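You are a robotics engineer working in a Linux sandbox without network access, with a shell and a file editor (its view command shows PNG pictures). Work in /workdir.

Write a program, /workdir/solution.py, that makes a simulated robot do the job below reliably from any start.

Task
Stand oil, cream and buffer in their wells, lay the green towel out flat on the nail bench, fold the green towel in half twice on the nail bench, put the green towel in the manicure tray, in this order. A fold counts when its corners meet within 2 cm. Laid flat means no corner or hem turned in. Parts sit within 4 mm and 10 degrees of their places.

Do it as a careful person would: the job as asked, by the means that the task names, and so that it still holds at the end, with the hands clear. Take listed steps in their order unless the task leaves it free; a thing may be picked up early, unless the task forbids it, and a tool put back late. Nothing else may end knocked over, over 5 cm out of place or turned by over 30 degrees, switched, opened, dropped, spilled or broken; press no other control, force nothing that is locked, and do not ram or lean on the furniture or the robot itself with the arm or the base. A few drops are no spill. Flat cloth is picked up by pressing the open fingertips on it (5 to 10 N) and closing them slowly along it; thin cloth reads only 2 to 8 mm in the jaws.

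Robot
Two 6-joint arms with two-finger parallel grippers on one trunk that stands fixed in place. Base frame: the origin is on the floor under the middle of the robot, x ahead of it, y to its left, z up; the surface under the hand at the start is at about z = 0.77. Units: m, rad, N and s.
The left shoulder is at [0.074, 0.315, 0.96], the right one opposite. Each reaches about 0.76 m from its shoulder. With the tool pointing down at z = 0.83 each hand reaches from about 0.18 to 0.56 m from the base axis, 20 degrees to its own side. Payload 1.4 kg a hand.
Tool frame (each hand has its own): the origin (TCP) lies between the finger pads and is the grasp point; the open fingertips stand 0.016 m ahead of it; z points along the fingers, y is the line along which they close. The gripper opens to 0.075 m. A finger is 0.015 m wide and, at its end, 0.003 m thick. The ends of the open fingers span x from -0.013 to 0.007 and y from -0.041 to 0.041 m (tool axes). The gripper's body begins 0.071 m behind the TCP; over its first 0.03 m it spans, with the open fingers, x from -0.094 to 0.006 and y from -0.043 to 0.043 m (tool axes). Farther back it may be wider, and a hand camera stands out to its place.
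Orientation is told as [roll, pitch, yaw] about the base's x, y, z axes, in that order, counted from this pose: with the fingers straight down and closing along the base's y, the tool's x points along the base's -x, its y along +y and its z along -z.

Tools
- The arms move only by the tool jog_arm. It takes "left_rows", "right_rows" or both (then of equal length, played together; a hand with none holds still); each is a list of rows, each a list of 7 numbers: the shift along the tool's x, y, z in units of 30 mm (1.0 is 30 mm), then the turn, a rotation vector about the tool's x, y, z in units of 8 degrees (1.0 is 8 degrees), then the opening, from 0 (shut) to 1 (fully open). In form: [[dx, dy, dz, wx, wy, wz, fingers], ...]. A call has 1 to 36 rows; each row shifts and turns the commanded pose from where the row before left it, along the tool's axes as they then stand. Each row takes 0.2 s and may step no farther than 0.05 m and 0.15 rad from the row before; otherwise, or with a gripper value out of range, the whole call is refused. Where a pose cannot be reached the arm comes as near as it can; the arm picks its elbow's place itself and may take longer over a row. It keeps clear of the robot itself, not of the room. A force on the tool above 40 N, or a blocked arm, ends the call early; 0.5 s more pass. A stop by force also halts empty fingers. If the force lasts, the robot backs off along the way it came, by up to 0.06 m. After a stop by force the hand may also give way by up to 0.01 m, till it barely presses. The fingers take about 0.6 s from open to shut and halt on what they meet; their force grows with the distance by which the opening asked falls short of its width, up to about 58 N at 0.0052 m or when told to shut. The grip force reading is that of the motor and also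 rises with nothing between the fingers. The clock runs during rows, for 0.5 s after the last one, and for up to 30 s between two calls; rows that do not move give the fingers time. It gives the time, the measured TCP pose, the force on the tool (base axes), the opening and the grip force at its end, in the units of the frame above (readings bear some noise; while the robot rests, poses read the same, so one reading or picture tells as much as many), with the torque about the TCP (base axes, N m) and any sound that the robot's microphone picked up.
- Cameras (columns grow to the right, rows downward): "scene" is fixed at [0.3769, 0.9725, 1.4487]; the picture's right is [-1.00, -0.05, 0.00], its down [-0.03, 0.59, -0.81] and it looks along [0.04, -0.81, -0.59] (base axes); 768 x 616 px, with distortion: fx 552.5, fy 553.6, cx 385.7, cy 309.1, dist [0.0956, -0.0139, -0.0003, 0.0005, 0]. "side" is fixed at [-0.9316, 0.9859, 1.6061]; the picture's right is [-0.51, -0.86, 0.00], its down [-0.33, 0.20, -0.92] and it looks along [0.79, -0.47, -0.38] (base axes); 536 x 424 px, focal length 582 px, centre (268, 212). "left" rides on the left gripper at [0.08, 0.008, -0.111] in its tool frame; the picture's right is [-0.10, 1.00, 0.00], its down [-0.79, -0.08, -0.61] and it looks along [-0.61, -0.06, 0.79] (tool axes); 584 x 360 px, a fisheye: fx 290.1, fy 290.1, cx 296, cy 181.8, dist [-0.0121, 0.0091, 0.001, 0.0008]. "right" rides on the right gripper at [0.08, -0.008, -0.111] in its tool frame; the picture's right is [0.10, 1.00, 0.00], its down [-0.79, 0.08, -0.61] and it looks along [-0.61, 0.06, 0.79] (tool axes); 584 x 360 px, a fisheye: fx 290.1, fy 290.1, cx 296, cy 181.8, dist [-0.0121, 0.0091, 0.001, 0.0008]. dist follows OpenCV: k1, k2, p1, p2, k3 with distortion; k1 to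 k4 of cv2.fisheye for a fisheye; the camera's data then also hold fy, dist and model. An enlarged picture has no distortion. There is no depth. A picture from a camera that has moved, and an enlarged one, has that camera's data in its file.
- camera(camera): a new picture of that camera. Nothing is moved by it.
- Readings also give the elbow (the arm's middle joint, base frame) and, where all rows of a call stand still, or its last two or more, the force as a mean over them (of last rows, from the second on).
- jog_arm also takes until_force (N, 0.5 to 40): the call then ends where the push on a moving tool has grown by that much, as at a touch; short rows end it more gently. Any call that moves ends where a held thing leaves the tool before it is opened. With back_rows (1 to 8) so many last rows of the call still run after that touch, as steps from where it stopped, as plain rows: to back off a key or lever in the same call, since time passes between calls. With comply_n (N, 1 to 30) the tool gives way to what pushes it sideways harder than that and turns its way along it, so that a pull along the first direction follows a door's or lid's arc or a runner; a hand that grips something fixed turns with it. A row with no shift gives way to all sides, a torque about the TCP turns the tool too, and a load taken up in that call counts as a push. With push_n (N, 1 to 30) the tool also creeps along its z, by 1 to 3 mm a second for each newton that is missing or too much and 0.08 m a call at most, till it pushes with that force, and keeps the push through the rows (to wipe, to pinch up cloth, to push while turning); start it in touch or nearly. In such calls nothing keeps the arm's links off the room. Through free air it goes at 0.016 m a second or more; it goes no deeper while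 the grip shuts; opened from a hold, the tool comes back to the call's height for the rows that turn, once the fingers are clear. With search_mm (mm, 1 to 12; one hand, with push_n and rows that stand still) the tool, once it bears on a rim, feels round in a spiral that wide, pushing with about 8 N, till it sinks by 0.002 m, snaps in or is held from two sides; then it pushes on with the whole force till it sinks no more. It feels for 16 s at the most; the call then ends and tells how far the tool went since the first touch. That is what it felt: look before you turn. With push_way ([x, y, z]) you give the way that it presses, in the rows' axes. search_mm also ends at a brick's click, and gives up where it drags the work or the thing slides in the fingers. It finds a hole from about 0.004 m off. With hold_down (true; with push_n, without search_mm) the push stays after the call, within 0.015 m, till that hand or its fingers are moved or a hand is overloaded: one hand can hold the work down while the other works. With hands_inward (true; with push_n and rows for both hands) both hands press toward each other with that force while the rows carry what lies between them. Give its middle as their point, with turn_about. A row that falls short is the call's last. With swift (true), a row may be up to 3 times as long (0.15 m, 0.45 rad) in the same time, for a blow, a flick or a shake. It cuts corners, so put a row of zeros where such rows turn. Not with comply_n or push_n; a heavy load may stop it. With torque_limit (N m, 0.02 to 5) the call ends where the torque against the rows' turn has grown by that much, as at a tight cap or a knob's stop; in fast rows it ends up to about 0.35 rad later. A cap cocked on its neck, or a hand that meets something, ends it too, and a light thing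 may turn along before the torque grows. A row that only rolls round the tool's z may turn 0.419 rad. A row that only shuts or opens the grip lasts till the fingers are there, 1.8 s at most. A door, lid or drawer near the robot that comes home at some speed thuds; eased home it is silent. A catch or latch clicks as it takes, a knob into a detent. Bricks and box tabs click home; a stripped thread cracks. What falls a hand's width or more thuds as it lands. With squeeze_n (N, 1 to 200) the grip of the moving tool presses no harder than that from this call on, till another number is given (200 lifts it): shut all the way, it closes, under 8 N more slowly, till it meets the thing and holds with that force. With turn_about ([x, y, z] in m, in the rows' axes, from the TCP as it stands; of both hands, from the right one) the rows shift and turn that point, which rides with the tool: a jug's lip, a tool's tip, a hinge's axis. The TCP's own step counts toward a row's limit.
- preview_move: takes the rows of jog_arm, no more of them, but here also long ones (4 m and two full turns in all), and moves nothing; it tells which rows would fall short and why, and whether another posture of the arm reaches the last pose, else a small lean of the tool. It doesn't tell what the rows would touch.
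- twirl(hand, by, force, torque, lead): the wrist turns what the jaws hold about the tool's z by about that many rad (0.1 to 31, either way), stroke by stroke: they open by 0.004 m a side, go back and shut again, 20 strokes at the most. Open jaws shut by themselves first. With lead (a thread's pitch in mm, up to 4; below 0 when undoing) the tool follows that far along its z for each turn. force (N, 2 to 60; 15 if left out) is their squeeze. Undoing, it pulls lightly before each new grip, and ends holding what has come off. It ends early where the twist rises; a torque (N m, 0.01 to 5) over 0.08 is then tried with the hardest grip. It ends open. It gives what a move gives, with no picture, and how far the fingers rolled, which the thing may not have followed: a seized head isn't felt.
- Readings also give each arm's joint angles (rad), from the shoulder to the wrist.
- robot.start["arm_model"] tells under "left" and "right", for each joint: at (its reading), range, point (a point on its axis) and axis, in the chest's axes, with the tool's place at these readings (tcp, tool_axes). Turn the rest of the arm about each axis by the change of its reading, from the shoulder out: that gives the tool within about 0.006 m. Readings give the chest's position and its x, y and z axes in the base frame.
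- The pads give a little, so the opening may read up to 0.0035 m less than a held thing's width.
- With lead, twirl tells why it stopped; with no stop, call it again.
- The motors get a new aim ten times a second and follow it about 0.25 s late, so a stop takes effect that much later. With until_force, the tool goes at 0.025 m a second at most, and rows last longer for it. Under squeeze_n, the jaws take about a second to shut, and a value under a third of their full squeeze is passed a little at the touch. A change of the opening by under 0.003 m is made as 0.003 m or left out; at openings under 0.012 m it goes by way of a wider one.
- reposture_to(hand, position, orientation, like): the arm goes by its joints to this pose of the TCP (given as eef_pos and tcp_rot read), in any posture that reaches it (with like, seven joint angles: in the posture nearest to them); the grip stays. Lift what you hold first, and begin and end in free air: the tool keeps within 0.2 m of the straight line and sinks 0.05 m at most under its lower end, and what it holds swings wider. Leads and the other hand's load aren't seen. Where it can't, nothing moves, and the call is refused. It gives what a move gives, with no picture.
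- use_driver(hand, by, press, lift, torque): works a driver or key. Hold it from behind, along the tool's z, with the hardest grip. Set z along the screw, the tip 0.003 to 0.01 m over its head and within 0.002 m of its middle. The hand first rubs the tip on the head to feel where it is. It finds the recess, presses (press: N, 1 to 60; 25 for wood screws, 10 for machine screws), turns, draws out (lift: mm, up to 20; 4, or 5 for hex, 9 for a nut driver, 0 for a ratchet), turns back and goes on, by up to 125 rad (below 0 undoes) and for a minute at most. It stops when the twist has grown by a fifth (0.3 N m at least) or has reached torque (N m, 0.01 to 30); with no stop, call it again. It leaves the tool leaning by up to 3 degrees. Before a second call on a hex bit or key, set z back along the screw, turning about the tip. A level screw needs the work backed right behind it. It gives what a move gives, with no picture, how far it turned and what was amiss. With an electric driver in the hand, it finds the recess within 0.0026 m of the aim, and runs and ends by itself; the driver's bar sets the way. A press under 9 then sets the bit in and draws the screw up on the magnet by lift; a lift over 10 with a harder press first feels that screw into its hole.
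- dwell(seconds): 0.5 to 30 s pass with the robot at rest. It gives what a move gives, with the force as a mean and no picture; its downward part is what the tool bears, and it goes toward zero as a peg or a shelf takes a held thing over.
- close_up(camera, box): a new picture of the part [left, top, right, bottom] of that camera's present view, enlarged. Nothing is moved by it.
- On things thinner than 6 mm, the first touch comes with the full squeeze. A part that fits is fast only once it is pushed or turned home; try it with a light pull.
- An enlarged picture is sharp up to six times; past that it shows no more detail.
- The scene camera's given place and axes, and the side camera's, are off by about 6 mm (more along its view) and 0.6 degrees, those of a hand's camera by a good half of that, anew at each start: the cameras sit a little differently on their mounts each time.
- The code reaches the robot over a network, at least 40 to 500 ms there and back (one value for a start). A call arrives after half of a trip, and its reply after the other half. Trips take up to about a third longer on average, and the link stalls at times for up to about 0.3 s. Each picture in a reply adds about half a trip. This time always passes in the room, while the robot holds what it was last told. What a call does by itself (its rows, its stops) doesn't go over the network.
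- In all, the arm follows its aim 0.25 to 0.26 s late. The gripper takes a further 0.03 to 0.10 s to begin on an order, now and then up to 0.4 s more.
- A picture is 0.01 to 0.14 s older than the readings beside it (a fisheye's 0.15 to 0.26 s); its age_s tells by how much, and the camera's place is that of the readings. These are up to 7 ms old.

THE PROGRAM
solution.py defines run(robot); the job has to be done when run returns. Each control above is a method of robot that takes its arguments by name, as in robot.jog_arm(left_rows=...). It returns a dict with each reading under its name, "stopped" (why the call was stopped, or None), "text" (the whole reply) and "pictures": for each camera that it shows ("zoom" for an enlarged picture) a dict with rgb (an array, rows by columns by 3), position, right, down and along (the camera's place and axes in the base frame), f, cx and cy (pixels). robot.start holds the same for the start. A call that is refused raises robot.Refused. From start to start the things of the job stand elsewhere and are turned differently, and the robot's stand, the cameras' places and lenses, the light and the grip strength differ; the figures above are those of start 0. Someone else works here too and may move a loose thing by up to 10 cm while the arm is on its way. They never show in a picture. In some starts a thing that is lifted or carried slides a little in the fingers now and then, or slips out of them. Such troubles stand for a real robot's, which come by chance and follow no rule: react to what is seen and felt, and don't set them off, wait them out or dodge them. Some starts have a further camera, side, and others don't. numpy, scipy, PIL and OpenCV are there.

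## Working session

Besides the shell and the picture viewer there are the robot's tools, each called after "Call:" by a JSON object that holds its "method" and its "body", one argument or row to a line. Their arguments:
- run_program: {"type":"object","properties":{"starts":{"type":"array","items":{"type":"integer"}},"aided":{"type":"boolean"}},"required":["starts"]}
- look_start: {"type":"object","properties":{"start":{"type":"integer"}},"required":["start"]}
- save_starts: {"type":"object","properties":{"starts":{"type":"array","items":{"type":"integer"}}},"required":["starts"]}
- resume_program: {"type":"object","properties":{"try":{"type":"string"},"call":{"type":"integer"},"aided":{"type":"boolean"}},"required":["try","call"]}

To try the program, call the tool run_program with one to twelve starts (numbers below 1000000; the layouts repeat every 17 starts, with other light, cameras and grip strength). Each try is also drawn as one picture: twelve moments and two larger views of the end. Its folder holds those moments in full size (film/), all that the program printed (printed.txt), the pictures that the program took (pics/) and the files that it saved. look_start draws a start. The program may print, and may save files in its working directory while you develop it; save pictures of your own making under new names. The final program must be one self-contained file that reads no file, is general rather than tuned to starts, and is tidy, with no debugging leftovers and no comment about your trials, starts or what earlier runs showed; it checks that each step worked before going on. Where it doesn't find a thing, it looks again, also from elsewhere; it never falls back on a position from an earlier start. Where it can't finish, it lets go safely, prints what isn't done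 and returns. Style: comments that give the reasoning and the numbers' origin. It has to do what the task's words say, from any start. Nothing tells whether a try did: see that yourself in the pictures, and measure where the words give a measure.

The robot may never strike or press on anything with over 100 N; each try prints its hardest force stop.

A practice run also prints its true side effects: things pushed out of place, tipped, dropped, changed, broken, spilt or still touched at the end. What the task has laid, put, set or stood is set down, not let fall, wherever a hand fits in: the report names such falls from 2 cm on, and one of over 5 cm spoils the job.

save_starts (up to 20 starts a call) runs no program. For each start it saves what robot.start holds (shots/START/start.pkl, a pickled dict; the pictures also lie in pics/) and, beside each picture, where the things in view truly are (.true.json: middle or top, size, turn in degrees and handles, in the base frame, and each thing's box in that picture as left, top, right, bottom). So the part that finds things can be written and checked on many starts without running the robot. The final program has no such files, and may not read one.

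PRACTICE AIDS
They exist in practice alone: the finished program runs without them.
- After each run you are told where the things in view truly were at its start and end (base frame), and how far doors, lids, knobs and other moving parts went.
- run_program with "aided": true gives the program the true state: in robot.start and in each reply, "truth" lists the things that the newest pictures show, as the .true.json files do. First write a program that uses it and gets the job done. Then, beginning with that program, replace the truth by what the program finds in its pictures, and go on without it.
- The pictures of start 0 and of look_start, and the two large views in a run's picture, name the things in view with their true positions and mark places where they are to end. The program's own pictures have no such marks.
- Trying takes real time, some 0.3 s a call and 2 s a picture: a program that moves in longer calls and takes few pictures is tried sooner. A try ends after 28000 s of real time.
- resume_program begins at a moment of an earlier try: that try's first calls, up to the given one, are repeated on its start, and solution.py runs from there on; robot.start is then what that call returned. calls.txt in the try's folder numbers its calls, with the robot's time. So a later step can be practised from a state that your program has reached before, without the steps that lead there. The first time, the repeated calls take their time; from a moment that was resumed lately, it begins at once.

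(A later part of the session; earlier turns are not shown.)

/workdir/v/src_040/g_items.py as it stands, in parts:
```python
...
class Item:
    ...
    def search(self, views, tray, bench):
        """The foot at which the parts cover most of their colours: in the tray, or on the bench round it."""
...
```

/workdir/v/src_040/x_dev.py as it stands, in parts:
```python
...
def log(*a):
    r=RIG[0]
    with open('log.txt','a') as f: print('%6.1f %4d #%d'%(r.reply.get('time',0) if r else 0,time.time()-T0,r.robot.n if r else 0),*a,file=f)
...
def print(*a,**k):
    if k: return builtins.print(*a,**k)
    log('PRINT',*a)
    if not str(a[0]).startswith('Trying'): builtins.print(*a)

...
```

```bash
cd /workdir && cat src/c_rig.py; sed -n 95,225p src/b_arm.py
```

```text
class Rig:
    """Both arms and the cameras, in true base coordinates."""

    ROW_TIME = 0.2

    def __init__(self, robot):
        self.robot = robot
        self.left, self.right = self.arms = [Arm(name, robot.start) for name in HANDS]
        self.scene_turn, self.scene_shift = np.zeros(3), np.zeros(3)
        self.scene_frame = View(robot.start["pictures"]["scene"])
        self.reply = robot.start

    def other(self, arm):
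        return self.right if arm is self.left else self.left

    def take(self, reply):
        self.reply = reply
        for arm in self.arms:
            arm.read(reply)

    def play(self, commands, grips=None, **options):
        """Send joint commands, one per row. Returns None, or why the call ended early."""
        count = max(len(c) for c in commands.values())
        plan = {arm: [arm.command] + list(c) + [c[-1]] * (count - len(c)) for arm, c in commands.items()}
        rows = {arm: [] for arm in plan}
        ends = []
        for k in range(count):
            # A row may be 0.05 m and 0.15 rad long; both hands' rows are split alike to stay in step.
            whole = [arm.row(qs[k], qs[k + 1], 0) for arm, qs in plan.items()]
            parts = int(max(max(np.linalg.norm(r[:3]) * 0.03 / 0.047, np.linalg.norm(r[3:6]) * 8 / 8.2)
                            for r in whole)) + 1
            for part in range(parts):
                ends.append({arm: qs[k] + (qs[k + 1] - qs[k]) * (part + 1) / parts for arm, qs in plan.items()})
                for arm, qs in plan.items():
                    grip = grips[arm][k] if grips and arm in grips else arm.grip
                    rows[arm].append(arm.row(qs[k] + (qs[k + 1] - qs[k]) * part / parts, ends[-1][arm], grip))
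        for first in range(0, len(ends), 36):
            last = min(first + 36, len(ends))
            self.take(self.robot.jog_arm(**{arm.name + "_rows": r[first:last] for arm, r in rows.items()}, **options))
            short = [value for key, value in self.reply.items() if "out of reach" in key]
            for arm in plan:
                arm.command, arm.grip = ends[last - 1][arm], rows[arm][last - 1][6]
            if self.reply["stopped"] or short:
                # The robot has put the command back to about where the tool is.
                for arm in plan:
                    arm.command = arm.q + arm.SAG
                log("stopped:", self.reply["stopped"] or short)
                return self.reply["stopped"] or short[0]
        return None

    def follow(self, paths, rest=1, free=True, **options):
        """Run paths of joint angles, one set per row, with the lead that cancels friction."""
        commands = {arm: arm.lead(list(path) + [path[-1]] * rest) for arm, path in paths.items()}
        before = {arm: arm.q for arm in paths}
        stopped = self.play(commands, **options)
        if free and not stopped:
            for arm, path in paths.items():
                # A joint that ended in a clear move rests one play behind its command. That tells where the
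                # command really is, which stops and pushes change without saying by how much.
                step = path[-1] - ([before[arm]] + list(path))[max(len(path) - 3, 0)]
                likely = arm.q + arm.SAG + np.sign(step) * arm.PLAY
                arm.command = arm.command + 0.6 * (abs(step) > 0.02) * (likely - arm.command)
                arm.sides = np.clip((arm.command - arm.q - arm.SAG) / arm.PLAY, -1, 1)
        return stopped

    def move(self, goals, speed=0.2, joints=False, **options):
        """Move to a pose (position, axes), or through a list of poses, for each arm in goals, in step."""
        goals = {arm: [arm.pose()] + (goal if isinstance(goal, list) else [goal]) for arm, goal in goals.items()}
        legs = max(len(g) for g in goals.values()) - 1
        goals = {arm: g + [g[-1]] * (legs + 1 - len(g)) for arm, g in goals.items()}
        lengths = [max(max(dist(g[k][0], g[k + 1][0]), 0.3 * np.linalg.norm(vec_of(g[k][1].T @ g[k + 1][1])))
                       for g in goals.values()) + 1e-6 for k in range(legs)]
        marks = np.r_[0, np.cumsum(lengths)]
        count = int(np.ceil(marks[-1] / (speed * self.ROW_TIME)))
        paths = {arm: [] for arm in goals}
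        for s in np.interp(np.linspace(0, marks[-1], count + 1)[1:], marks, np.arange(legs + 1)):
            k = min(int(s), legs - 1)
            for arm, g in goals.items():
                (p0, R0), (p1, R1), t = g[k], g[k + 1], s - k
                if joints:
                    q = (1 - t) * arm.solve(p0, R0) + t * arm.solve(p1, R1)
                else:
                    q = arm.solve((1 - t) * np.asarray(p0) + t * np.asarray(p1), R0 @ rot_vec(t * vec_of(R0.T @ R1)))
                over = arm.trespass(q)
                if over > 0:
                    p, R = arm.pose(q)
                    q = arm.solve(p - [over, 0, 0], R)
                paths[arm].append(q)
        for arm, path in paths.items():
            beyond = max(np.abs(arm.limited(q) - q).max() for q in path)
            if beyond > 0.06:
                raise Lost("a pose is out of the %s arm's reach" % arm.name)
            paths[arm] = [arm.limited(q) for q in path]
        return self.follow(paths, **options)

    def settle(self, goals, within=0.002, tries=4):
        """Repeat small corrections until each tool is within this distance of its goal; a degree counts as 1 mm."""
        for _ in range(tries):
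            off = {arm: (p, R) for arm, (p, R) in goals.items()
                   if max(dist(arm.pose()[0], p), 0.057 * np.linalg.norm(vec_of(arm.pose()[1].T @ R))) > within}
            if not off or self.move(off, speed=0.1):
                return

    def inch(self, arm, steps):
        """Urge some joints on by a few mrad and let the others rest. Joints stick and slip, so this has to be repeated."""
        sides = np.sign(steps)
        self.play({arm: [arm.command + 0.6 * arm.PLAY * (sides - arm.sides) + steps] * 2})
        arm.sides = sides

    def fingers(self, openings, rows=1, **options):
        """Set the fingers (1 is fully open) over so many rows, without moving."""
        return self.play({arm: [arm.command] * rows for arm in openings},
                         {arm: np.linspace(arm.grip, to, rows + 1)[1:] for arm, to in openings.items()}, **options)

    def park(self, *arms):
        """Swing the arms out to the sides, behind the bench's front edge, where they hide nothing."""
        goals = {}
        for arm in arms or self.arms:
            goal = np.array([0.2, 0.53 * arm.side, 1.02]), aim(0.9 * arm.side, 0.25)
            if dist(arm.pose()[0], goal[0]) > 0.03:
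                goals[arm] = goal
        if goals:
            self.travel(goals)

    def travel(self, goals, height=0.94, **options):
        """Go to far poses by way of a height that clears everything on the bench in front of the mirror."""
        paths = {}
        for arm, (p1, R1) in goals.items():
            p0, R0 = arm.pose()
            paths[arm] = [self.raised(arm, p0, R0, height), self.raised(arm, p1, R1, height), (p1, R1)]
        return self.move(paths, joints=True, speed=0.22, **options)

    @staticmethod
    def raised(arm, p, R, height):
        """The pose lifted to a height; leant outward and drawn in as far as the arm needs to get there."""
        if p[2] >= height:
            return p, R
        out = at(unit((p - arm.chain.base)[:2]), 0)
        for more in np.linspace(0, 1, 21):
            for back in np.linspace(0, 0.1 * more, 3):
                pose = at(p, height) - back * out, rot_vec(more * np.cross(out, UP)) @ R
                if arm.room(*pose) > 0:
                    return pose
        return p, R

    def look(self, arm=None, at_points=None):
        """A picture from an arm's camera or the scene camera, enlarged to these points if some are given."""
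        name = arm.name if arm else "scene"
        if at_points is None:
            picture = self.robot.camera(camera=name)["pictures"][name]
        else:
            frame = self.placed(self.scene_frame.copy(), None) if arm is None else self.hand_frame(arm)
            uv, size = frame.project(at_points), np.array(frame.rgb.shape[1::-1])
            low, high = np.clip(uv.min(0), 0, size - 60), np.clip(uv.max(0), 60, size)
            box = [int(low[0]), int(low[1]), int(high[0]), int(high[1])]
            picture = self.robot.close_up(camera=name, box=box)["pictures"]["zoom"]
        return self.placed(View(picture), arm)

    def hand_frame(self, arm):
        """The view that the arm's camera has now, without taking a picture."""
        start = self.robot.start
        view = View(start["pictures"][arm.name])
        p, R = Arm(arm.name, start).reading
        view.p, view.R = arm.reading[0] + arm.reading[1] @ R.T @ (view.p - p), arm.reading[1] @ R.T @ view.R
        return self.placed(view, arm)

    def placed(self, view, arm):
        """Put a picture's camera where the calibration says it truly is."""
        view.arm = arm
        if arm is None:
            view.given = view.p, view.R
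        else:
            p, R = arm.reading
            view.q, view.given = arm.q, (R.T @ (view.p - p), R.T @ view.R)
        view.p, view.R = self.camera_pose(view)
        view.hands = [(a.pose(), a.gap) for a in self.arms]
        return view

    def camera_pose(self, view):
        p, R = view.given
        if view.arm is None:
            return p + self.scene_shift, rot_vec(self.scene_turn) @ R
        tcp, axes = view.arm.pose(view.q)
        return tcp + axes @ (p + view.arm.mount_shift), axes @ rot_vec(view.arm.mount_turn) @ R

        return np.maximum(np.hypot(*beside.T) - self.radius, points[:, 2] - self.top).min()


def clearance(points, solids):
    return min((solid.distance(points) for solid in solids), default=1.0)


HAND = np.vstack(hand_blocks(0.075))
# The wrist's motor, from the wrist's point and in the last link's axes, as measured in pictures of the arm.
MOTOR = np.array(list(itertools.product((-0.105, 0.035), (-0.036, 0.036), (-0.04, 0.04))))


class Arm:
    """One arm: what it reads, where it truly is, and what it was last told.

    The readings differ from the truth by an offset in each joint and a shift of the whole arm, both found by
    calibrate(). Friction makes each joint rest a little behind its command, on the side it came from.
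    """

    PLAY = np.array([5, 17, 18, 14, 12, 11]) * 1e-3     # rad: measured lag of each joint behind its command
    SAG = np.array([0, 2, -5, 2, 0, 0]) * 1e-3          # rad: the part of that lag that gravity gives
    MARGIN = np.array([0.1, 0.1, 0.1, 0.05, 0.1, 0.06])  # rad kept from the joints' ends, room for the lead
    STRAIGHT = 0.25                                     # rad: a straighter elbow is too near the singularity

    def __init__(self, name, start):
        self.name = name
        self.side = 1 if name == "left" else -1
        self.chain = Chain(start["arm_model"][name], np.array(start["chest position"]))
        self.offset, self.shift = np.zeros(6), np.zeros(3)
        self.mount_turn, self.mount_shift = np.zeros(3), np.zeros(3)
        self.fence = np.array([9.0, 9.0])   # the near right corner (x, y) of the ground that the mirror takes
        self.sides = np.zeros(6)            # the side of its play on which each joint's command lies
        self.read(start)
        self.command = self.q.copy()
        self.grip = min(self.gap / 0.075, 1.0)

    def read(self, reply):
        self.reading = (np.array(reply[self.name + "_eef_pos"]),
                        Rotation.from_euler("xyz", reply[self.name + "_tcp_rot"]).as_matrix() @ DOWN)
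        self.q = self.chain.angles(reply[self.name + "_joint angles"])
        p, R = self.chain.pose(self.q)
        # The pose is read with more digits than the angles, so it refines them.
        miss = np.r_[self.reading[0] - p, 0.2 * vec_of(self.reading[1] @ R.T)]
        J = self.chain.jacobian(self.q) * np.array([1, 1, 1, 0.2, 0.2, 0.2])[:, None]
        self.q = self.q + np.linalg.solve(J.T @ J + 0.002 * np.eye(6), J.T @ miss)
        self.gap = reply[self.name + "_opening"]
        self.force = np.array(reply[self.name + "_contact_force"])

    def pose(self, q=None):
        """The true pose of the TCP."""
        p, R = self.chain.pose((self.q if q is None else q) + self.offset)
        return p + self.shift, R

    def solve(self, p, R):
        """The readings at which the TCP truly has this pose."""
        return self.chain.solve(np.asarray(p) - self.shift, R) - self.offset

    def trespass(self, q):
        """How far the hand or the wrist reaches over the fence, whose side slants so that paths can round it."""
        points, link, R = self.chain.frames(q + self.offset)
        body = points[-1] + self.shift + np.vstack([(self.chain.tcp + HAND) @ R.T, MOTOR @ link.T])
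        return np.max(body[:, 0] - self.fence[0] - 2 * np.maximum(self.fence[1] - body[:, 1], 0))

    def room(self, p, R):
        """How far (rad) the pose keeps from the joints' limits and the fence; negative if it is not to be had."""
        q = self.solve(p, R)
        joints = min(np.min(q - self.chain.low - self.MARGIN), np.min(self.chain.high - self.MARGIN - q),
                     q[2] - self.STRAIGHT)
        return joints if joints < 0 else min(joints, -5 * self.trespass(q))

    def outward(self, p):
        """The heading from the turret to a point: the yaw at which the arm reaches farthest."""
        return heading(np.asarray(p)[:2] - self.chain.base[:2])

    def least_lean(self, p, yaw, least=0.0, most=1.6):
        """The smallest lean at which the tool reaches p with this yaw, or None."""
        for lean in np.arange(least, most + 1e-6, 0.025):
            if self.room(p, aim(yaw, lean)) > 0.02:
                return lean
        return None

    def tool_at(self, tip, yaw, least=0.0):
        """Axes that bring the fingertips to a place, as upright as may be; the yaw gives way if it must."""
        out = self.outward(tip)
        for share in (1, 0.8, 0.6, 0.4, 0.2, 0):
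            for lean in np.arange(least, 1.6, 0.025):
                R = aim(out + share * wrap(yaw - out), lean)
                # Leant far over, the camera hangs lower than the fingertips.
                if self.room(tip - R @ TIP, R) > 0.02 and tip[2] + (R @ [0.092, 0, -0.117])[2] > BENCH_Z + 0.012:
                    return R
        raise Lost("a place is out of the %s arm's reach" % self.name)

    def view_of(self, xy, yaw):
        """A pose from which the hand's camera sees a place on the bench from 0.3 m above it."""
        for lean, ahead in itertools.product(np.arange(0, 1.0, 0.05), (0.36, 0.2)):
            R = aim(yaw, lean)
            # Up to 0.55 rad ahead of the fingers' own line, nothing of the hand is in the camera's way.
            p = at(xy[:2] - way(yaw) * 0.3 * np.tan(lean + ahead), BENCH_Z + 0.3) - R @ [0.08, 0, -0.111]
            if self.room(p, R) > 0.02:
                return p, R
        raise Lost("the %s hand cannot look there" % self.name)

    def yaw(self):
        return heading(self.pose()[1][:, 1]) - np.pi / 2

    def lean(self):
        return np.arccos(np.clip(-self.pose()[1][2, 2], -1, 1))

    def tip(self):
        p, R = self.pose()
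        return p + R @ TIP

    def lead(self, path):
        """Commands for a path of angles: each joint is told to run ahead by its play, the way it moves."""
        ahead = np.clip(self.command - self.q - self.SAG, -1.4 * self.PLAY, 1.4 * self.PLAY)
        before, commands = self.q, []
        for q in path:
            step = q - before
            goal = np.sign(step) * np.maximum(0.85 * self.PLAY, np.sign(step) * ahead)
            ahead = ahead + np.clip(goal - ahead, -8 * abs(step), 8 * abs(step))
            commands.append(self.limited(q + ahead + self.SAG))
            before = q
        return commands

    def limited(self, q):
        return np.clip(q, np.maximum(self.chain.low + 0.015, [-9, -9, 0.12, -9, -9, -9]), self.chain.high - 0.015)

    def row(self, q0, q1, grip):
        (p0, R0), (p1, R1) = self.chain.pose(q0), self.chain.pose(q1)
        return [*(R0.T @ (p1 - p0) / 0.03).tolist(), *(np.degrees(vec_of(R0.T @ R1)) / 8).tolist(), float(grip)]
```

```bash
cd /workdir && for p in 009 018 017 036 038; do echo -n "$p: "; for d in runs/${p}_*; do tail -1 $d/log.txt 2>/dev/null | awk '{printf "%s/%s ", $1,$2}'; done; echo; done; ls -ld --time-style=full-iso runs/009* runs/018* runs/008_* runs/017_* | awk '{print $7,$9}' | cut -c1-8,19-40 | tr '\n' ' '; echo
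python3 an7.py | python3 -c "
import sys,re,numpy as np
R=[]
for l in sys.stdin:
    v=[float(x) for x in re.findall(r'(?<= )-?\d+\.?\d*',l)]; R.append(v+[' L ' in l])
R=np.array(R); lean,tr,w,pr,sh,z,gap,dp,ds,dz,e,al,L=R.T
for nm,X in (('p,true,drift,L',[dp+tr,tr,sh-pr,L]),('dp,drift',[dp,sh-pr]),('dp',[dp]),('dp,w',[dp,sh-pr,w-272,L])):
    X=np.c_[np.ones(len(e)),np.array(X).T]; b=np.linalg.lstsq(X,e,rcond=None)[0]; print(nm,b.round(2),(e-X@b).std().round(1))
print(e.std(), tr[L>0].mean(),tr[L>0].std(),tr[L==0].mean(),tr[L==0].std(),pr[L>0].mean(),pr[L==0].mean(),pr.std(),(sh-pr)[L>0].mean(),(sh-pr)[L==0].mean())
"
grep -h -E "folded (twice|once)" runs/03[5-8]*/log.txt runs/04*/log.txt | cut -c17-200 | sed -e 's/\[\[.*//' 
grep -n -B12 -A3 "arm was blocked" runs/041_start73/log.txt | cut -c1-200 | tail -8;  grep -B6 "arm was blocked" runs/041_start79/log.txt | cut -c1-200; grep -B3 "40 N" runs/041_start84/log.txt | cut -c1-200; ls runs/041_start73/film runs/041_start73/s0[4-9]*
```

```text
009: 245.0/760 268.6/776 128.5/323 146.4/427 21.7/72 94.2/240 170.4/592 161.3/586 104.7/309 201.3/606 92.7/367 82.4/265 
018: 403.5/3102 359.4/2780 462.2/3176 331.3/2472 421.8/3406 334.6/1775 444.0/3017 343.9/2552 
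017: 138.7/436 152.1/418 230.0/798 152.5/447 427.1/2262 206.9/609 
036: 988.6/5191 114.1/345 956.3/4776 914.2/4465 980.1/4817 186.6/565 
038: 724.0/2391 502.4/1850 582.9/2082 692.9/2488 784.7/2515 
14:01:34 runs/008_start8 14:30:09 runs/009_start0 14:33:18 runs/009_start1 14:25:54 runs/009_start10 14:25:01 runs/009_start11 14:21:50 runs/009_start12 14:24:30 runs/009_start14 14:27:38 runs/009_start15 14:27:38 runs/009_start2 14:25:46 runs/009_start3 14:30:15 runs/009_start4 14:23:56 runs/009_start7 14:22:11 runs/009_start8 16:39:21 runs/017_start1 16:39:27 runs/017_start10 16:46:15 runs/017_start12 16:39:58 runs/017_start15 17:10:38 runs/017_start2 16:42:55 runs/017_start3 18:14:05 runs/018_start0 18:08:48 runs/018_start1 18:20:48 runs/018_start10 18:04:20 runs/018_start12 18:19:43 runs/018_start15 17:52:36 runs/018_start2 18:18:05 runs/018_start3 18:05:27 runs/018_start8 
p,true,drift,L [ 9.88 -2.24  2.44 -0.46  2.96] 8.4
dp,drift [12.29 -2.42 -0.61] 8.5
dp [10.23 -2.37] 8.8
dp,w [10.84 -2.38 -0.52  0.26  2.2 ] 8.4
12.649380851942912 -0.3687499999999999 2.334715922226942 -1.0375 3.386900315923101 1.9875 1.2374999999999998 1.7823351957474216 2.075 4.09375
 folded once [425.5 147.7] fill 0.88 pairs 03:[-16, 5, -3] 12:[-9, 8, -4] 
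 folded twice [212.7 138.2] fill 0.94 pairs 01:[2, 0, -27] 02:[-5, 17, -12] 03:[-16, 6, -3] 12:[-7, 17, 15] 13:[-18, 6, 24] 23:[-11, -11, 9] 
 folded twice [210.  133.8] fill 0.95 pairs 01:[1, -3, -27] 02:[-4, 18, -12] 03:[-15, 7, -3] 12:[-5, 21, 15] 13:[-16, 10, 24] 23:[-11, -11, 9] 
 folded twice [208.5 134.6] fill 0.96 pairs 01:[-1, -7, -27] 02:[0, 17, -13] 03:[-15, 9, -3] 12:[1, 24, 14] 13:[-14, 16, 24] 23:[-15, -8, 10] 
 folded once [429.8 144.8] fill 0.88 pairs 03:[-13, -19, -3] 12:[4, -16, 5] 
 folded twice [218.3 145.7] fill 0.93 pairs 01:[13, 6, -15] 02:[10, -9, -15] 03:[-12, -17, -1] 12:[-3, -15, 0] 13:[-25, -23, 14] 23:[-22, -8, 14] 
 folded twice [218.  145.9] fill 0.91 pairs 01:[14, 4, -15] 02:[9, -10, -15] 03:[-14, -16, -1] 12:[-5, -14, 0] 13:[-28, -20, 14] 23:[-23, -6, 14] 
 folded twice [218.9 147. ] fill 0.91 pairs 01:[14, 2, -15] 02:[6, -12, -15] 03:[-17, -14, -1] 12:[-8, -14, 0] 13:[-31, -16, 14] 23:[-23, -2, 14] 
 folded once [427.4 147.5] fill 0.89 pairs 03:[12, -9, 5] 12:[-6, -10, 6] 
 folded twice [214.5 143.8] fill 0.93 pairs 01:[15, 15, -10] 02:[5, 2, -11] 03:[9, -8, 6] 12:[-10, -13, -1] 13:[-6, -23, 16] 23:[4, -10, 17] 
 folded twice [212.3 142. ] fill 0.94 pairs 01:[17, 13, -10] 02:[4, 0, -12] 03:[9, -9, 6] 12:[-13, -13, -2] 13:[-8, -22, 16] 23:[5, -9, 18] 
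 folded twice [214.  139.6] fill 0.94 pairs 01:[17, 10, -10] 02:[3, -4, -13] 03:[8, -11, 6] 12:[-14, -14, -3] 13:[-9, -21, 16] 23:[5, -7, 19] 
 folded once [429.5 147.4] fill 0.90 pairs 03:[2, -18, 2] 12:[4, -16, 5] 
 folded twice [217.1 143.2] fill 0.95 pairs 01:[2, -4, -11] 02:[8, -2, -15] 03:[0, -19, 2] 12:[6, 2, -4] 13:[-2, -15, 13] 23:[-8, -17, 17] 
 folded twice [212.7 142. ] fill 0.94 pairs 01:[1, -4, -11] 02:[8, -2, -15] 03:[-2, -18, 2] 12:[7, 2, -4] 13:[-3, -14, 13] 23:[-10, -16, 17] 
 folded twice [211.1 141.6] fill 0.95 pairs 01:[1, -4, -10] 02:[8, -4, -15] 03:[-3, -18, 3] 12:[7, 0, -5] 13:[-4, -14, 13] 23:[-11, -14, 18] 
 folded once [426.6 154.8] fill 0.85 pairs 03:[-1, 13, -8] 12:[-16, 6, 0] 
 folded twice [206. 141.] fill 0.97 pairs 01:[11, 7, 27] 02:[-4, 12, 25] 03:[4, 11, 11] 12:[-15, 5, -2] 13:[-7, 4, -16] 23:[8, -1, -14] 
 folded twice [221.8 159.5] fill 0.95 pairs 01:[27, 32, -1] 02:[11, 30, -2] 03:[14, 21, -3] 12:[-16, -2, -1] 13:[-12, -11, -2] 23:[4, -9, -1] 
 folded twice [222.  159.3] fill 0.95 pairs 01:[27, 32, -1] 02:[11, 30, -2] 03:[14, 21, -3] 12:[-16, -2, -1] 13:[-12, -11, -2] 23:[4, -9, -1] 
 folded twice [222.  159.3] fill 0.95 pairs 01:[27, 32, -1] 02:[11, 30, -2] 03:[14, 21, -3] 12:[-16, -2, -1] 13:[-12, -11, -2] 23:[4, -9, -1] 
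 PRINT Not done: the towel laid out flat; the towel folded twice; the towel put in the tray
 folded once [423.1 146.9] fill 0.91 pairs 03:[4, -10, 9] 12:[10, -10, 0] 
 folded twice [215.9 150.3] fill 0.92 pairs 01:[-5, 2, -12] 02:[0, -14, -11] 03:[4, -8, 8] 12:[5, -16, 1] 13:[9, -10, 20] 23:[4, 6, 19] 
 folded twice [219.5 163.5] fill 0.91 pairs 01:[-12, -8, -10] 02:[-7, -22, -10] 03:[4, -4, 7] 12:[5, -14, 0] 13:[16, 4, 17] 23:[11, 18, 17] 
 folded once [418.5 155.5] fill 0.88 pairs 03:[-8, 1, 5] 12:[9, 1, 9] 
 folded twice [212.8 158.7] fill 0.94 pairs 01:[6, -3, 17] 02:[15, -2, 22] 03:[-6, -20, -5] 12:[9, 1, 5] 13:[-12, -17, -22] 23:[-21, -18, -27] 
 folded twice [220.4 167.6] fill 0.94 pairs 01:[9, 2, 16] 02:[14, 8, 22] 03:[-6, -22, -5] 12:[5, 6, 6] 13:[-15, -24, -21] 23:[-20, -30, -27] 
 folded twice [214.  181.7] fill 0.89 pairs 01:[11, 10, 18] 02:[17, 17, 24] 03:[-6, -18, -3] 12:[6, 7, 6] 13:[-17, -28, -21] 23:[-23, -35, -27] 
 folded once [426.5 147. ] fill 0.90 pairs 03:[9, -13, 3] 12:[26, -12, -4] 
 folded twice [215.5 147.2] fill 0.94 pairs 01:[-1, 4, -14] 02:[27, -10, -14] 03:[9, -12, 5] 12:[28, -14, 0] 13:[10, -16, 19] 23:[-18, -2, 19] 
 folded twice [226.1 149.3] fill 0.94 pairs 01:[1, 3, -17] 02:[23, -20, -12] 03:[8, -5, 5] 12:[22, -23, 5] 13:[7, -8, 22] 23:[-15, 15, 17] 
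 folded once [427. 150.] fill 0.86 pairs 03:[-7, -11, 4] 12:[-7, -9, 6] 
 folded twice [213.9 145.3] fill 0.96 pairs 01:[2, 5, -11] 02:[-9, -3, -12] 03:[-8, -9, 5] 12:[-11, -8, -1] 13:[-10, -14, 16] 23:[1, -6, 17] 
 folded twice [226.9 146. ] fill 0.95 pairs 01:[9, -7, -12] 02:[-2, -24, -11] 03:[-7, 0, 7] 12:[-11, -17, 1] 13:[-16, 7, 19] 23:[-5, 24, 18] 
 folded once [426.7 145.8] fill 0.92 pairs 03:[-10, -15, 6] 12:[11, -16, 2] 
 folded twice [214.9 144.5] fill 0.95 pairs 01:[0, 5, -13] 02:[2, -6, -15] 03:[-7, -8, 4] 12:[2, -11, -2] 13:[-7, -13, 17] 23:[-9, -2, 19] 
 folded twice [219.4 150.8] fill 0.93 pairs 01:[-2, 8, -12] 02:[-2, -6, -13] 03:[-3, -5, 5] 12:[0, -14, -1] 13:[-1, -13, 17] 23:[-1, 1, 18] 
 folded once [432.6 152.9] fill 0.85 pairs 03:[-18, 12, 0] 12:[1, 14, -3] 
 folded once [421.  152.1] fill 0.88 pairs 03:[-11, 2, 6] 12:[10, 4, 4] 
 folded twice [222.1 154.5] fill 0.91 pairs 01:[2, -22, 7] 02:[13, -18, 11] 03:[-14, -30, -11] 12:[11, 4, 4] 13:[-15, -8, -18] 23:[-26, -11, -22] 
 folded twice [217.1 154.7] fill 0.89 pairs 01:[18, 0, 3] 02:[17, 9, 6] 03:[20, -14, -5] 12:[-1, 9, 3] 13:[2, -14, -8] 23:[3, -23, -11] 
 PRINT Not done: the towel laid out flat; the towel folded twice; the towel put in the tray
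 folded once [425.9 145.5] fill 0.93 pairs 03:[2, -16, 5] 12:[-28, -12, 9] 
 PRINT Not done: the towel laid out flat; the towel folded twice; the towel put in the tray
 folded once [431.4 150.6] fill 0.89 pairs 03:[-12, 20, -10] 12:[10, 16, -3] 
 PRINT Not done: the towel laid out flat; the towel folded twice; the towel put in the tray
 folded once [422.7 145.9] fill 0.93 pairs 03:[4, -9, 4] 12:[11, -6, 2] 
 folded twice [213.6 144.4] fill 0.95 pairs 01:[-8, -2, 19] 02:[2, -9, 22] 03:[1, -10, -7] 12:[10, -7, 3] 13:[9, -8, -26] 23:[-1, -1, -29] 
 folded twice [216.  147.2] fill 0.94 pairs 01:[-6, -4, 12] 02:[4, -12, 17] 03:[0, -10, -8] 12:[10, -8, 5] 13:[6, -6, -20] 23:[-4, 2, -25] 
 folded once [437.3 146.9] fill 0.89 pairs 03:[33, 13, -4] 12:[-11, 19, -6] 
 PRINT Not done: the towel laid out flat; the towel folded twice; the towel put in the tray
77- 310.3  958 #206  shut left [ 14.4 -27.9  10.6] 8.8 
78- 311.5  966 #207  took [('left', np.float64(8.8))] [[422, -132, 8], [370, -249, 30], [440, -354, 40], [436, -103, 10]] open 0.30 top 0.826
79- 315.7  993 #208  hangs 228.5 [[233, 89, 137], [203, -47, 227], [267, -138, 316], [248, 104, 269]] open 0.23 top 1.087
80- 319.9 1014 #209  laid out [[434, 98, 5], [508, -45, 38], [597, -143, 52], [564, 112, 3]] open 0.35 top 0.822
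81: 326.4 1057 #212 stopped: stopped in row 10 (right hand): the arm was blocked; the commanded pose is now the measured one
82- 326.4 1057 #212 PRINT Trying again, as an arm was stopped on its way
83- 337.0 1110 #216 stopped: ['row 2 (row 2: joint 3, 4 at its end (1 is at the shoulder); short by 0.03 m and 0.035 rad)']
84- 337.0 1110 #216 PRINT Trying again, as an arm was stopped on its way
 718.8 2439 #398  length 380.5
 723.6 2465 #401  corner left [489.8 -21. ] true off 75.3 pinch off [ -3. -33.]
 729.7 2492 #405  press left [  9.  -10.3  12.1] [-0.9  1.   7.4] lean 35 yaw 2 open 48
 732.6 2507 #406  shut left [ 18.6 -31.2  12.6] 4.0 
 734.0 2515 #407  took [('left', np.float64(4.0))] [[437, -28, 9], [416, -378, 8], [559, -424, 33], [581, -47, 24]] open 0.45 top 0.828
 738.1 2534 #408  hangs 295.5 [[245, 168, 179], [256, -226, 162], [411, -186, 294], [363, 164, 239]] open 0.37 top 1.098
 742.9 2555 #409 stopped: stopped in row 18 (right hand): the arm was blocked; the commanded pose is now the measured one
 458.0 1440 #302  laid out [[565, -208, 25], [425, 26, 20], [621, 35, 23], [580, -216, 3]] open 0.57 top 0.818
 465.8 1481 #308  swap left False
 465.8 1481 #308  swap right False
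 468.0 1489 #309 stopped: stopped in row 2 (right hand): the force on the tool passed its limit at 40 N (the readings are from after the stop); the commanded pose is now the measured one
runs/041_start73/s040_survey.pkl
runs/041_start73/s041_survey.pkl
runs/041_start73/s042_survey.pkl
runs/041_start73/s043_survey.pkl
runs/041_start73/s044_pinch.pkl
runs/041_start73/s045_survey.pkl
runs/041_start73/s046_survey.pkl
runs/041_start73/s047_pinch.pkl

runs/041_start73/film:
00_0s.png
01_11s.png
02_47s.png
03_75s.png
04_93s.png
05_112s.png
06_149s.png
07_175s.png
08_209s.png
09_245s.png
10_308s.png
11_360s.png
```

View /workdir/runs/041_start73/film.png

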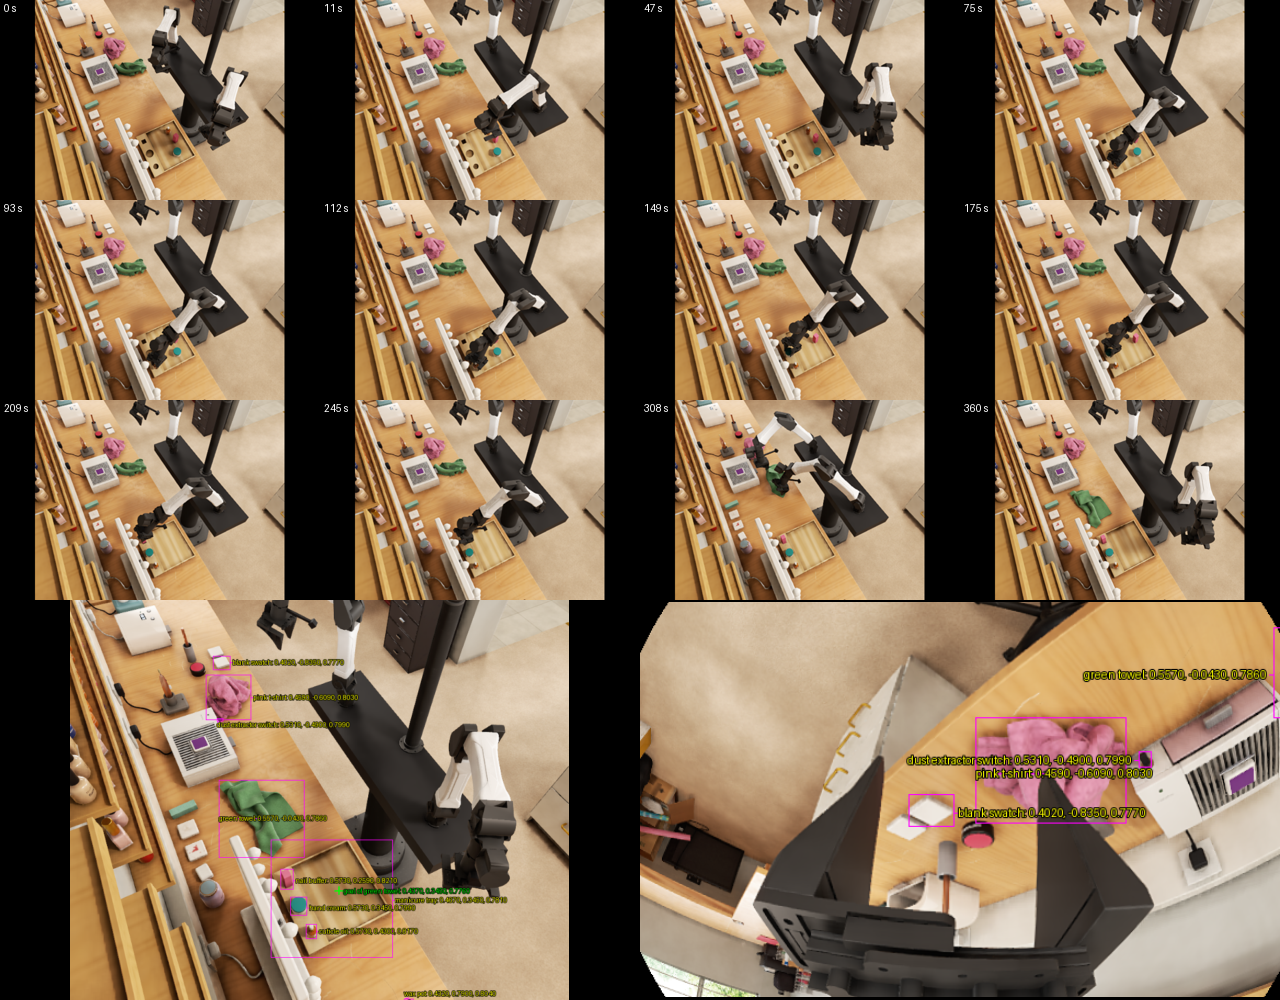

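```bash
cd /workdir && cat t_e.py | head -40; cat > an8.py <<'E'
import glob,re,json,numpy as np
def vec(s): return np.array([float(x) for x in re.findall(r'-?\d+\.?\d*',s)])
R=[];Cn=[]
for d in sorted(glob.glob('runs/03[7-8]_*')+glob.glob('runs/04*')):
    L=[l.split(None,3)[3] if len(l.split(None,3))>3 else '' for l in open(d+'/log.txt')]
    C=lambda m:np.array(json.loads(re.search(r'\[\[.*?\]\]',m).group(0)),float)
    for i,l in enumerate(L):
        if l.startswith('centre '): Cn.append([l.split()[1]=='left',vec(L[i-2])[0] if L[i-2].startswith('true') else vec(L[i-1])[0],vec(l)[0]])
        if not l.startswith('folded once'): continue
        ins=[m for m in L[:i] if m.startswith('inspect')]
        if not ins: continue
        T=C(ins[-1]); F=C(l); ix=[]
        for sg in (1,-1):
            k=np.argsort(T[:,1]*sg)[2:]; ix+=list(k[np.argsort(-T[k,0])])
        fl,nl,fr,nr=ix; al=T[fl]+T[nl]-T[fr]-T[nr]; al=al[:2]/np.linalg.norm(al[:2])
        s=((T[fl]+T[fr]-T[nl]-T[nr])[:2]/2)@al
        eL,eR=F[fl,0]-F[nl,0],F[fr,0]-F[nr,0]; a=(F[fl,1]-F[nl,1]+F[fr,1]-F[nr,1])/2
        R.append([s,eL-eR,0.3 if '037' in d else 0.22,a]); print(d[5:],np.round(R[-1],2))
R=np.array(R); X=np.c_[R[:,:3]]; b=np.linalg.lstsq(X,R[:,3],rcond=None)[0]; print(b,(R[:,3]-X@b).std(),R[:,3].std(),R.mean(0),R.std(0))
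Cn=np.array(Cn)
for side in (1,0):
    c=Cn[Cn[:,0]==side]; near=-c[:,1]; sur=near-c[:,2]
    print(side,len(c),'near',near.mean().round(1),near.std().round(1),'survey',sur.mean().round(1),sur.std().round(1),'avg',((near+sur)/2).mean().round(1),((near+sur)/2).std().round(1))
E
python3 an8.py
```

```text
import re,glob,numpy as np
def C(l): return np.array(eval(re.search(r'(\[\[-?\d+, -?\d+, -?\d+\].*?\]\]) open',l).group(1)),float)
def nums(l): return [float(x) for x in re.findall(r'-?\d+\.?\d*',l)]
rows=[]
for f in sorted(glob.glob('runs/03[5-9]_*/log.txt')+glob.glob('runs/04*/log.txt')):
    L=[re.sub(r'^ *[\d.]+ +\d+ #\d+','',l).replace('np.float64','') for l in open(f)]
    for k,l in enumerate(L):
        if 'folded once' in l and 'pairs' in l and not any('folded once' in x for x in L[max(k-3,0):k]):
            back=lambda pat,n=0:[x for x in L[:k] if re.search(pat,x)][-1-n]
            try:
                flat=C(back('inspect')); took=C(back(' took')); hang=C(back(' hangs')); fin=C(l)
            except Exception as e: continue
            for side,n in (('left',1),('right',0)):
                idx=np.argsort(flat[:,1]*(1 if side=='left' else -1))[2:]; B,T=idx[np.argsort(flat[idx,0])]
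                tr=nums(back('  true ',n))[0]; pr=nums(back('press '+side)); sh=nums(back('shut '+side))
                c0=(flat[B,0]+flat[T,0])/2; hand=c0+sh[0]-tr
                a=took[B,0]+took[T,0]-2*hand
                print(f[5:16],side[0],'dpress %5.1f dshut %5.1f z %4.1f F %4.1f gap %.1f | drawB %3.0f drawT %3.0f asym %5.1f s_took %3.0f | hang %4.0f splay %3.0f s %3.0f | e %3.0f s %3.0f'%(pr[0]-tr,sh[0]-tr,pr[2],pr[5],sh[3],took[B,0]-flat[B,0],flat[T,0]-took[T,0],a,(took[T,1]-took[B,1])-(flat[T,1]-flat[B,1]),hang[B,2]-hang[T,2],hang[T,0]-hang[B,0],hang[T,1]-hang[B,1],fin[T,0]-fin[B,0],fin[T,1]-fin[B,1]))
                rows.append((pr[0]-tr,sh[0]-tr,a,hang[B,2]-hang[T,2],fin[T,0]-fin[B,0]))
R=np.array(rows); print(np.round(np.corrcoef(R.T),2), R.mean(0).round(1), R.std(0).round(1))
037_start17 [-1.48 -7.    0.3  -6.5 ]
037_start20 [ -5.3  16.    0.3 -17.5]
037_start31 [ -6.5 -18.    0.3  -9.5]
037_start32 [ -1.04   2.     0.3  -17.  ]
038_start51 [ -0.76 -15.     0.22 -10.  ]
038_start52 [ -2.33   6.     0.22 -10.  ]
038_start57 [ -1.98 -17.     0.22   1.  ]
038_start61 [  1.48  18.     0.22 -12.5 ]
038_start64 [  0.98   0.     0.22 -10.  ]
041_start68 [ -7.44  19.     0.22 -13.  ]
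041_start68 [  1.65 -21.     0.22   3.  ]
041_start77 [  1.25  30.     0.22 -14.  ]
041_start79 [ -5.15  22.     0.22 -18.  ]
041_start83 [-3.34 -7.    0.22 -7.5 ]
041_start84 [ -2.69  44.     0.22 -16.  ]
[  0.35459602  -0.24499384 -35.8512663 ] 3.2651765176238805 6.008327554319921 [ -2.17633542   4.8          0.24133333 -10.5       ] [ 2.83023613 18.85453084  0.03537733  6.00832755]
1 18 near 0.3 2.3 survey 3.7 2.1 avg 2.0 1.8
0 18 near 1.2 3.4 survey 2.9 3.5 avg 2.0 2.9
```

```bash
cd /workdir && cat t_w.py | head -30; cat big.py; sed -n 1,115p src/d_view.py | grep -n "def \|class " ; for d in runs/03[78]_* runs/04*; do ls $d | grep -E '^s[0-9]+_(zoom|first_fold|second_fold|into_tray)' | tr '\n' ' ' | sed -e 's/.pkl//g' -e 's/_first_fold/F/g' -e 's/_second_fold/S/g' -e 's/_into_tray/T/g' -e 's/_zoom//g'; echo " $d"; done
```

```text
import re,glob,sys
from sv import *
import solution as S
rows=[]
for r in sorted(glob.glob('runs/03[5-9]_*')+glob.glob('runs/04*')):
    fs=sorted(glob.glob(r+'/s[0-9]*.pkl'))
    tags=[f.split('/')[-1][5:-4] for f in fs]
    for k,t in enumerate(tags):
        if t!='survey' or k+1>=len(fs) or tags[k+1]!='survey': continue
        vs=[load(fs[k]),load(fs[k+1])]
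        if vs[0].d['cam']==vs[1].d['cam'] or not vs[0].d['towel']: continue
        tw=vs[0].d['towel']; C=np.array(tw['own_corners'])@vs[0].d['gauge'][0].T+vs[0].d['gauge'][1]
        if not (0.44<tw['lies_open']<0.56 and S.dist(C[0],C[3])<0.05 and S.dist(C[1],C[2])<0.05): continue
        c=S.Cloth(vs,S.BENCH_Z+0.008); mid,along,L,W=S.Folder.axes(c); ahead=-S.left_of(along)
        out=[]
        for side in (1,-1):
            idx=np.argsort(C[:,1]*side)[2:]
            B,T=idx[np.argsort(C[idx,1])][::-1]
            if abs(C[B,2]-C[T,2])>0.002: B,T=idx[np.argsort(C[idx,2])]
            e=np.dot(C[T,:2]-C[B,:2],ahead)
            own=(c.outline-mid)@np.c_[side*along,ahead]
            ws=[]
            for a,b in ((0.15,0.185),(0.1,0.14)):
                m=(own[:,0]>a)&(own[:,0]<b); far=own[m&(own[:,1]>0),1]; near=own[m&(own[:,1]<0),1]
                ws.append((np.median(far)-np.median(near)) if len(far)>3 and len(near)>3 else np.nan)
            print('notch %4.1f s %4.0f'%(1000*c.notch(side*along,ahead),1000*np.dot(C[T,:2]-C[B,:2],along)),r[5:],k,'lr'[side<0],'e %5.1f dz %4.1f W %s  L %.0f'%(e*1000,1000*(C[T,2]-C[B,2]),np.round(np.array(ws)*1000,1),L*1000)); rows.append((e*1000,ws[0]*1000))
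        break
"big.py cols width file...: raw pictures, larger"
import sys
from sv import *
ims=[]; W=int(sys.argv[2])
for pat in sys.argv[3:]:
  for f in sorted(glob.glob('runs/'+pat+'*.pkl')):
    v=load(f); t=v.d['towel']; z=W/v.rgb.shape[1]; im=cv2.resize(v.rgb,None,fx=z,fy=z,interpolation=cv2.INTER_AREA if z<1 else cv2.INTER_CUBIC)
    if t:
        C=np.array(t['own_corners'])@v.d['gauge'][0].T+v.d['gauge'][1]
        for k,q in enumerate(v.project(C)*z): cv2.putText(im,str(k),(int(q[0])-3,int(q[1])+4),0,0.4,(255,0,0),1)
    cv2.putText(im,f[5:-4],(4,14),0,0.45,(255,255,0),1); ims.append(im[:int(W*0.85)])
save(grid(ims,int(sys.argv[1])),'a.png'); print(len(ims))
4:class View:
7:    def __init__(self, picture):
15:    def copy(self):
18:    def pixels(self, c):
36:    def project(self, points):
39:    def rays(self, uv):
52:    def on_level(self, uv, z):
57:    def sees(self, points, border=0):
61:    def hidden(self, surely=False):
80:def sample(image, uv, outside=0.0):
90:def blurred(image, sigma):
94:class Plan:
97:    def __init__(self, low, high, step):
103:    def points(self, z):
106:    def draw(self, view, image, z, outside=0.0):
109:    def place(self, cells):
113:    def value(self, image, xy, outside=0.0):
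s086F s087F s090S s091S s095T s099T s103T  runs/037_start17
s065F s066F s081F s082F s085S s086S s090T s094T s098T  runs/037_start20
s081F s082F s085S s086S s090T s094T s098T  runs/037_start31
s075F s076F s079S s080S s084T s088T s092T  runs/037_start32
 runs/037_start44
s064F s065F s068 s069 s070S s071S s074 s076T s079 s083 s087  runs/038_start51
s060F s061F s064 s065 s066S s067S s070 s072T s075  runs/038_start52
s060F s061F s076F s077F s080 s081 s082S s083S s086 s088T s091 s093T s096  runs/038_start57
s075F s076F s079 s080 s081S s082S s085 s087T s090  runs/038_start61
s078F s079F s082 s083 s084S s085S s088 s090T s093  runs/038_start64
s005F s006F s009 s010 s011S s012S s015 s017T s020  runs/040_start52
s065F s066F s069 s070 s102F s103F s106 s107 s108S s109S s112 s114T s117  runs/041_start68
 runs/041_start73
s093F s094F s097 s098  runs/041_start77
s082F s083F s086 s087  runs/041_start79
s083F s084F s087 s088 s089S s090S s093 s095T s098  runs/041_start83
s099F s100F s103 s104  runs/041_start84
```

```bash
cd /workdir && python3 big.py 4 440 038_start51/s074 038_start52/s070 038_start57/s086 038_start61/s085 038_start64/s088 040_start52/s015 041_start68/s112 041_start83/s093 041_start68/s106 041_start68/s107 038_start57/s080 038_start57/s081; cat sv.py | head -20; python3 t_w.py
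```

```text
12
import glob,pickle,numpy as np,cv2
from tools import *
import solution as S
def load(f):
    d=pickle.load(open(f,'rb')); v=S.View(d['pic']); v.p,v.R=d['p'],d['R']; v.hands=list(zip(d['poses'],d['gaps'])); v.d=d; return v
def top(v,low=(0.22,-0.42),high=(0.75,0.35),step=0.0015):
    plan=S.Plan(low,high,step); return plan,plan.draw(v,np.where(v.hidden()[...,None],0,v.rgb).astype(np.uint8),0.773)
def cloth_im(c,low=(0.22,-0.5),high=(0.8,0.35)):
    "top view of a Cloth: nearest camera's colours, unseen blue, outline red; up = +x, left = +y"
    P=c.plan; im=np.zeros(P.shape+(3,),np.uint8); near=np.full(P.shape,np.inf)
    for v in c.views:
        ok=np.isfinite(P.draw(v,np.where(v.hidden(),np.float32('nan'),np.float32(0)),c.z,np.nan)); d=np.where(ok,np.linalg.norm(P.xy-v.p[:2],axis=-1),np.inf)
        im[d<near]=P.draw(v,v.rgb,c.z)[d<near]; near=np.minimum(near,d)
    im[c.unseen]=(0,0,90); ij=np.round((c.outline-P.low)/P.step).astype(int); im[ij[:,0],ij[:,1]]=(255,0,0)
    a=((np.array(low)-P.low)/P.step).astype(int); b=((np.array(high)-P.low)/P.step).astype(int)
    return im[a[0]:b[0],a[1]:b[1]][::-1,::-1].copy()
notch 12.1 s   -8 035_start12 4 l e  14.2 dz  0.0 W [129.  133.5]  L 423
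notch  1.4 s   -2 035_start12 4 r e   5.0 dz  4.0 W [129.4 130.3]  L 423
notch 12.2 s   -8 037_start17 83 l e   9.2 dz  4.0 W [132.1 130.6]  L 425
notch  1.3 s   -5 037_start17 83 r e  16.1 dz  3.0 W [128.  127.4]  L 425
notch  7.9 s  -16 037_start20 77 l e   5.1 dz  5.0 W [124.5 130.7]  L 430
notch  5.7 s   20 037_start20 77 r e  11.7 dz  3.0 W [130.9 129.6]  L 430
notch  1.6 s  -10 037_start31 79 l e  -5.9 dz  6.0 W [130.5 129.4]  L 426
notch  1.4 s   -9 037_start31 79 r e  12.1 dz  5.0 W [126.2 127.4]  L 426
notch  7.9 s  -16 037_start32 73 l e   5.1 dz  5.0 W [125.  130.2]  L 429
notch  1.2 s  -18 037_start32 73 r e   3.2 dz  2.0 W [133.5 133.8]  L 429
notch  4.6 s  -13 038_start51 61 l e   1.1 dz  8.0 W [130.5 135. ]  L 426
notch  1.4 s   -6 038_start51 61 r e  16.0 dz  0.0 W [124.8 128. ]  L 426
notch  9.5 s   -9 038_start52 58 l e  10.8 dz  0.0 W [132.8 131.2]  L 423
notch  1.1 s  -10 038_start52 58 r e   4.8 dz  9.0 W [132.  131.9]  L 423
notch  1.7 s    1 038_start57 72 l e  -8.0 dz  5.0 W [133.6 135.1]  L 418
notch  1.4 s    1 038_start57 72 r e   9.0 dz  9.0 W [135.2 135.8]  L 418
notch 19.6 s   11 038_start61 71 l e -26.2 dz  4.0 W [135.7 133.5]  L 427
notch  1.4 s  -13 038_start61 71 r e   9.3 dz  3.0 W [130.4 130.5]  L 427
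notch  1.8 s   -9 038_start64 72 l e  -6.6 dz  6.0 W [132.1 132.1]  L 425
notch  2.8 s  -11 038_start64 72 r e  -6.5 dz  4.0 W [128.9 129. ]  L 425
notch 16.8 s  -10 039_start52 16 l e  15.6 dz -1.0 W [132.6 129.2]  L 426
notch  1.2 s  -11 039_start52 16 r e   1.6 dz  8.0 W [132.8 131.5]  L 426
notch 14.1 s  -15 040_start52 6 l e  12.7 dz  2.0 W [134.8 133.5]  L 426
notch  2.5 s  -16 040_start52 6 r e  -8.3 dz  6.0 W [133.8 133.1]  L 426
notch 16.6 s  -12 041_start68 61 l e  18.0 dz  0.0 W [130.5 130.5]  L 432
notch  1.4 s  -14 041_start68 61 r e  -1.0 dz  3.0 W [127.6 128. ]  L 432
notch  6.4 s  -16 041_start77 90 l e   3.0 dz  5.0 W [136.9 138.4]  L 425
notch 19.2 s  -14 041_start77 90 r e -27.2 dz  9.0 W [137.  133.3]  L 425
notch 18.6 s  -19 041_start79 79 l e  13.9 dz 10.0 W [134.4 134.5]  L 431
notch  4.0 s  -17 041_start79 79 r e  -8.4 dz  3.0 W [132.3 132.8]  L 431
notch  7.8 s   -9 041_start83 80 l e   4.5 dz  4.0 W [137.  134.1]  L 422
notch  1.3 s   -5 041_start83 80 r e  11.3 dz  2.0 W [131.4 133.7]  L 422
notch 12.5 s  -18 041_start84 95 l e  12.6 dz  6.0 W [124.2 134. ]  L 437
notch 26.7 s  -16 041_start84 95 r e -31.7 dz  4.0 W [141.5 136.4]  L 437
```

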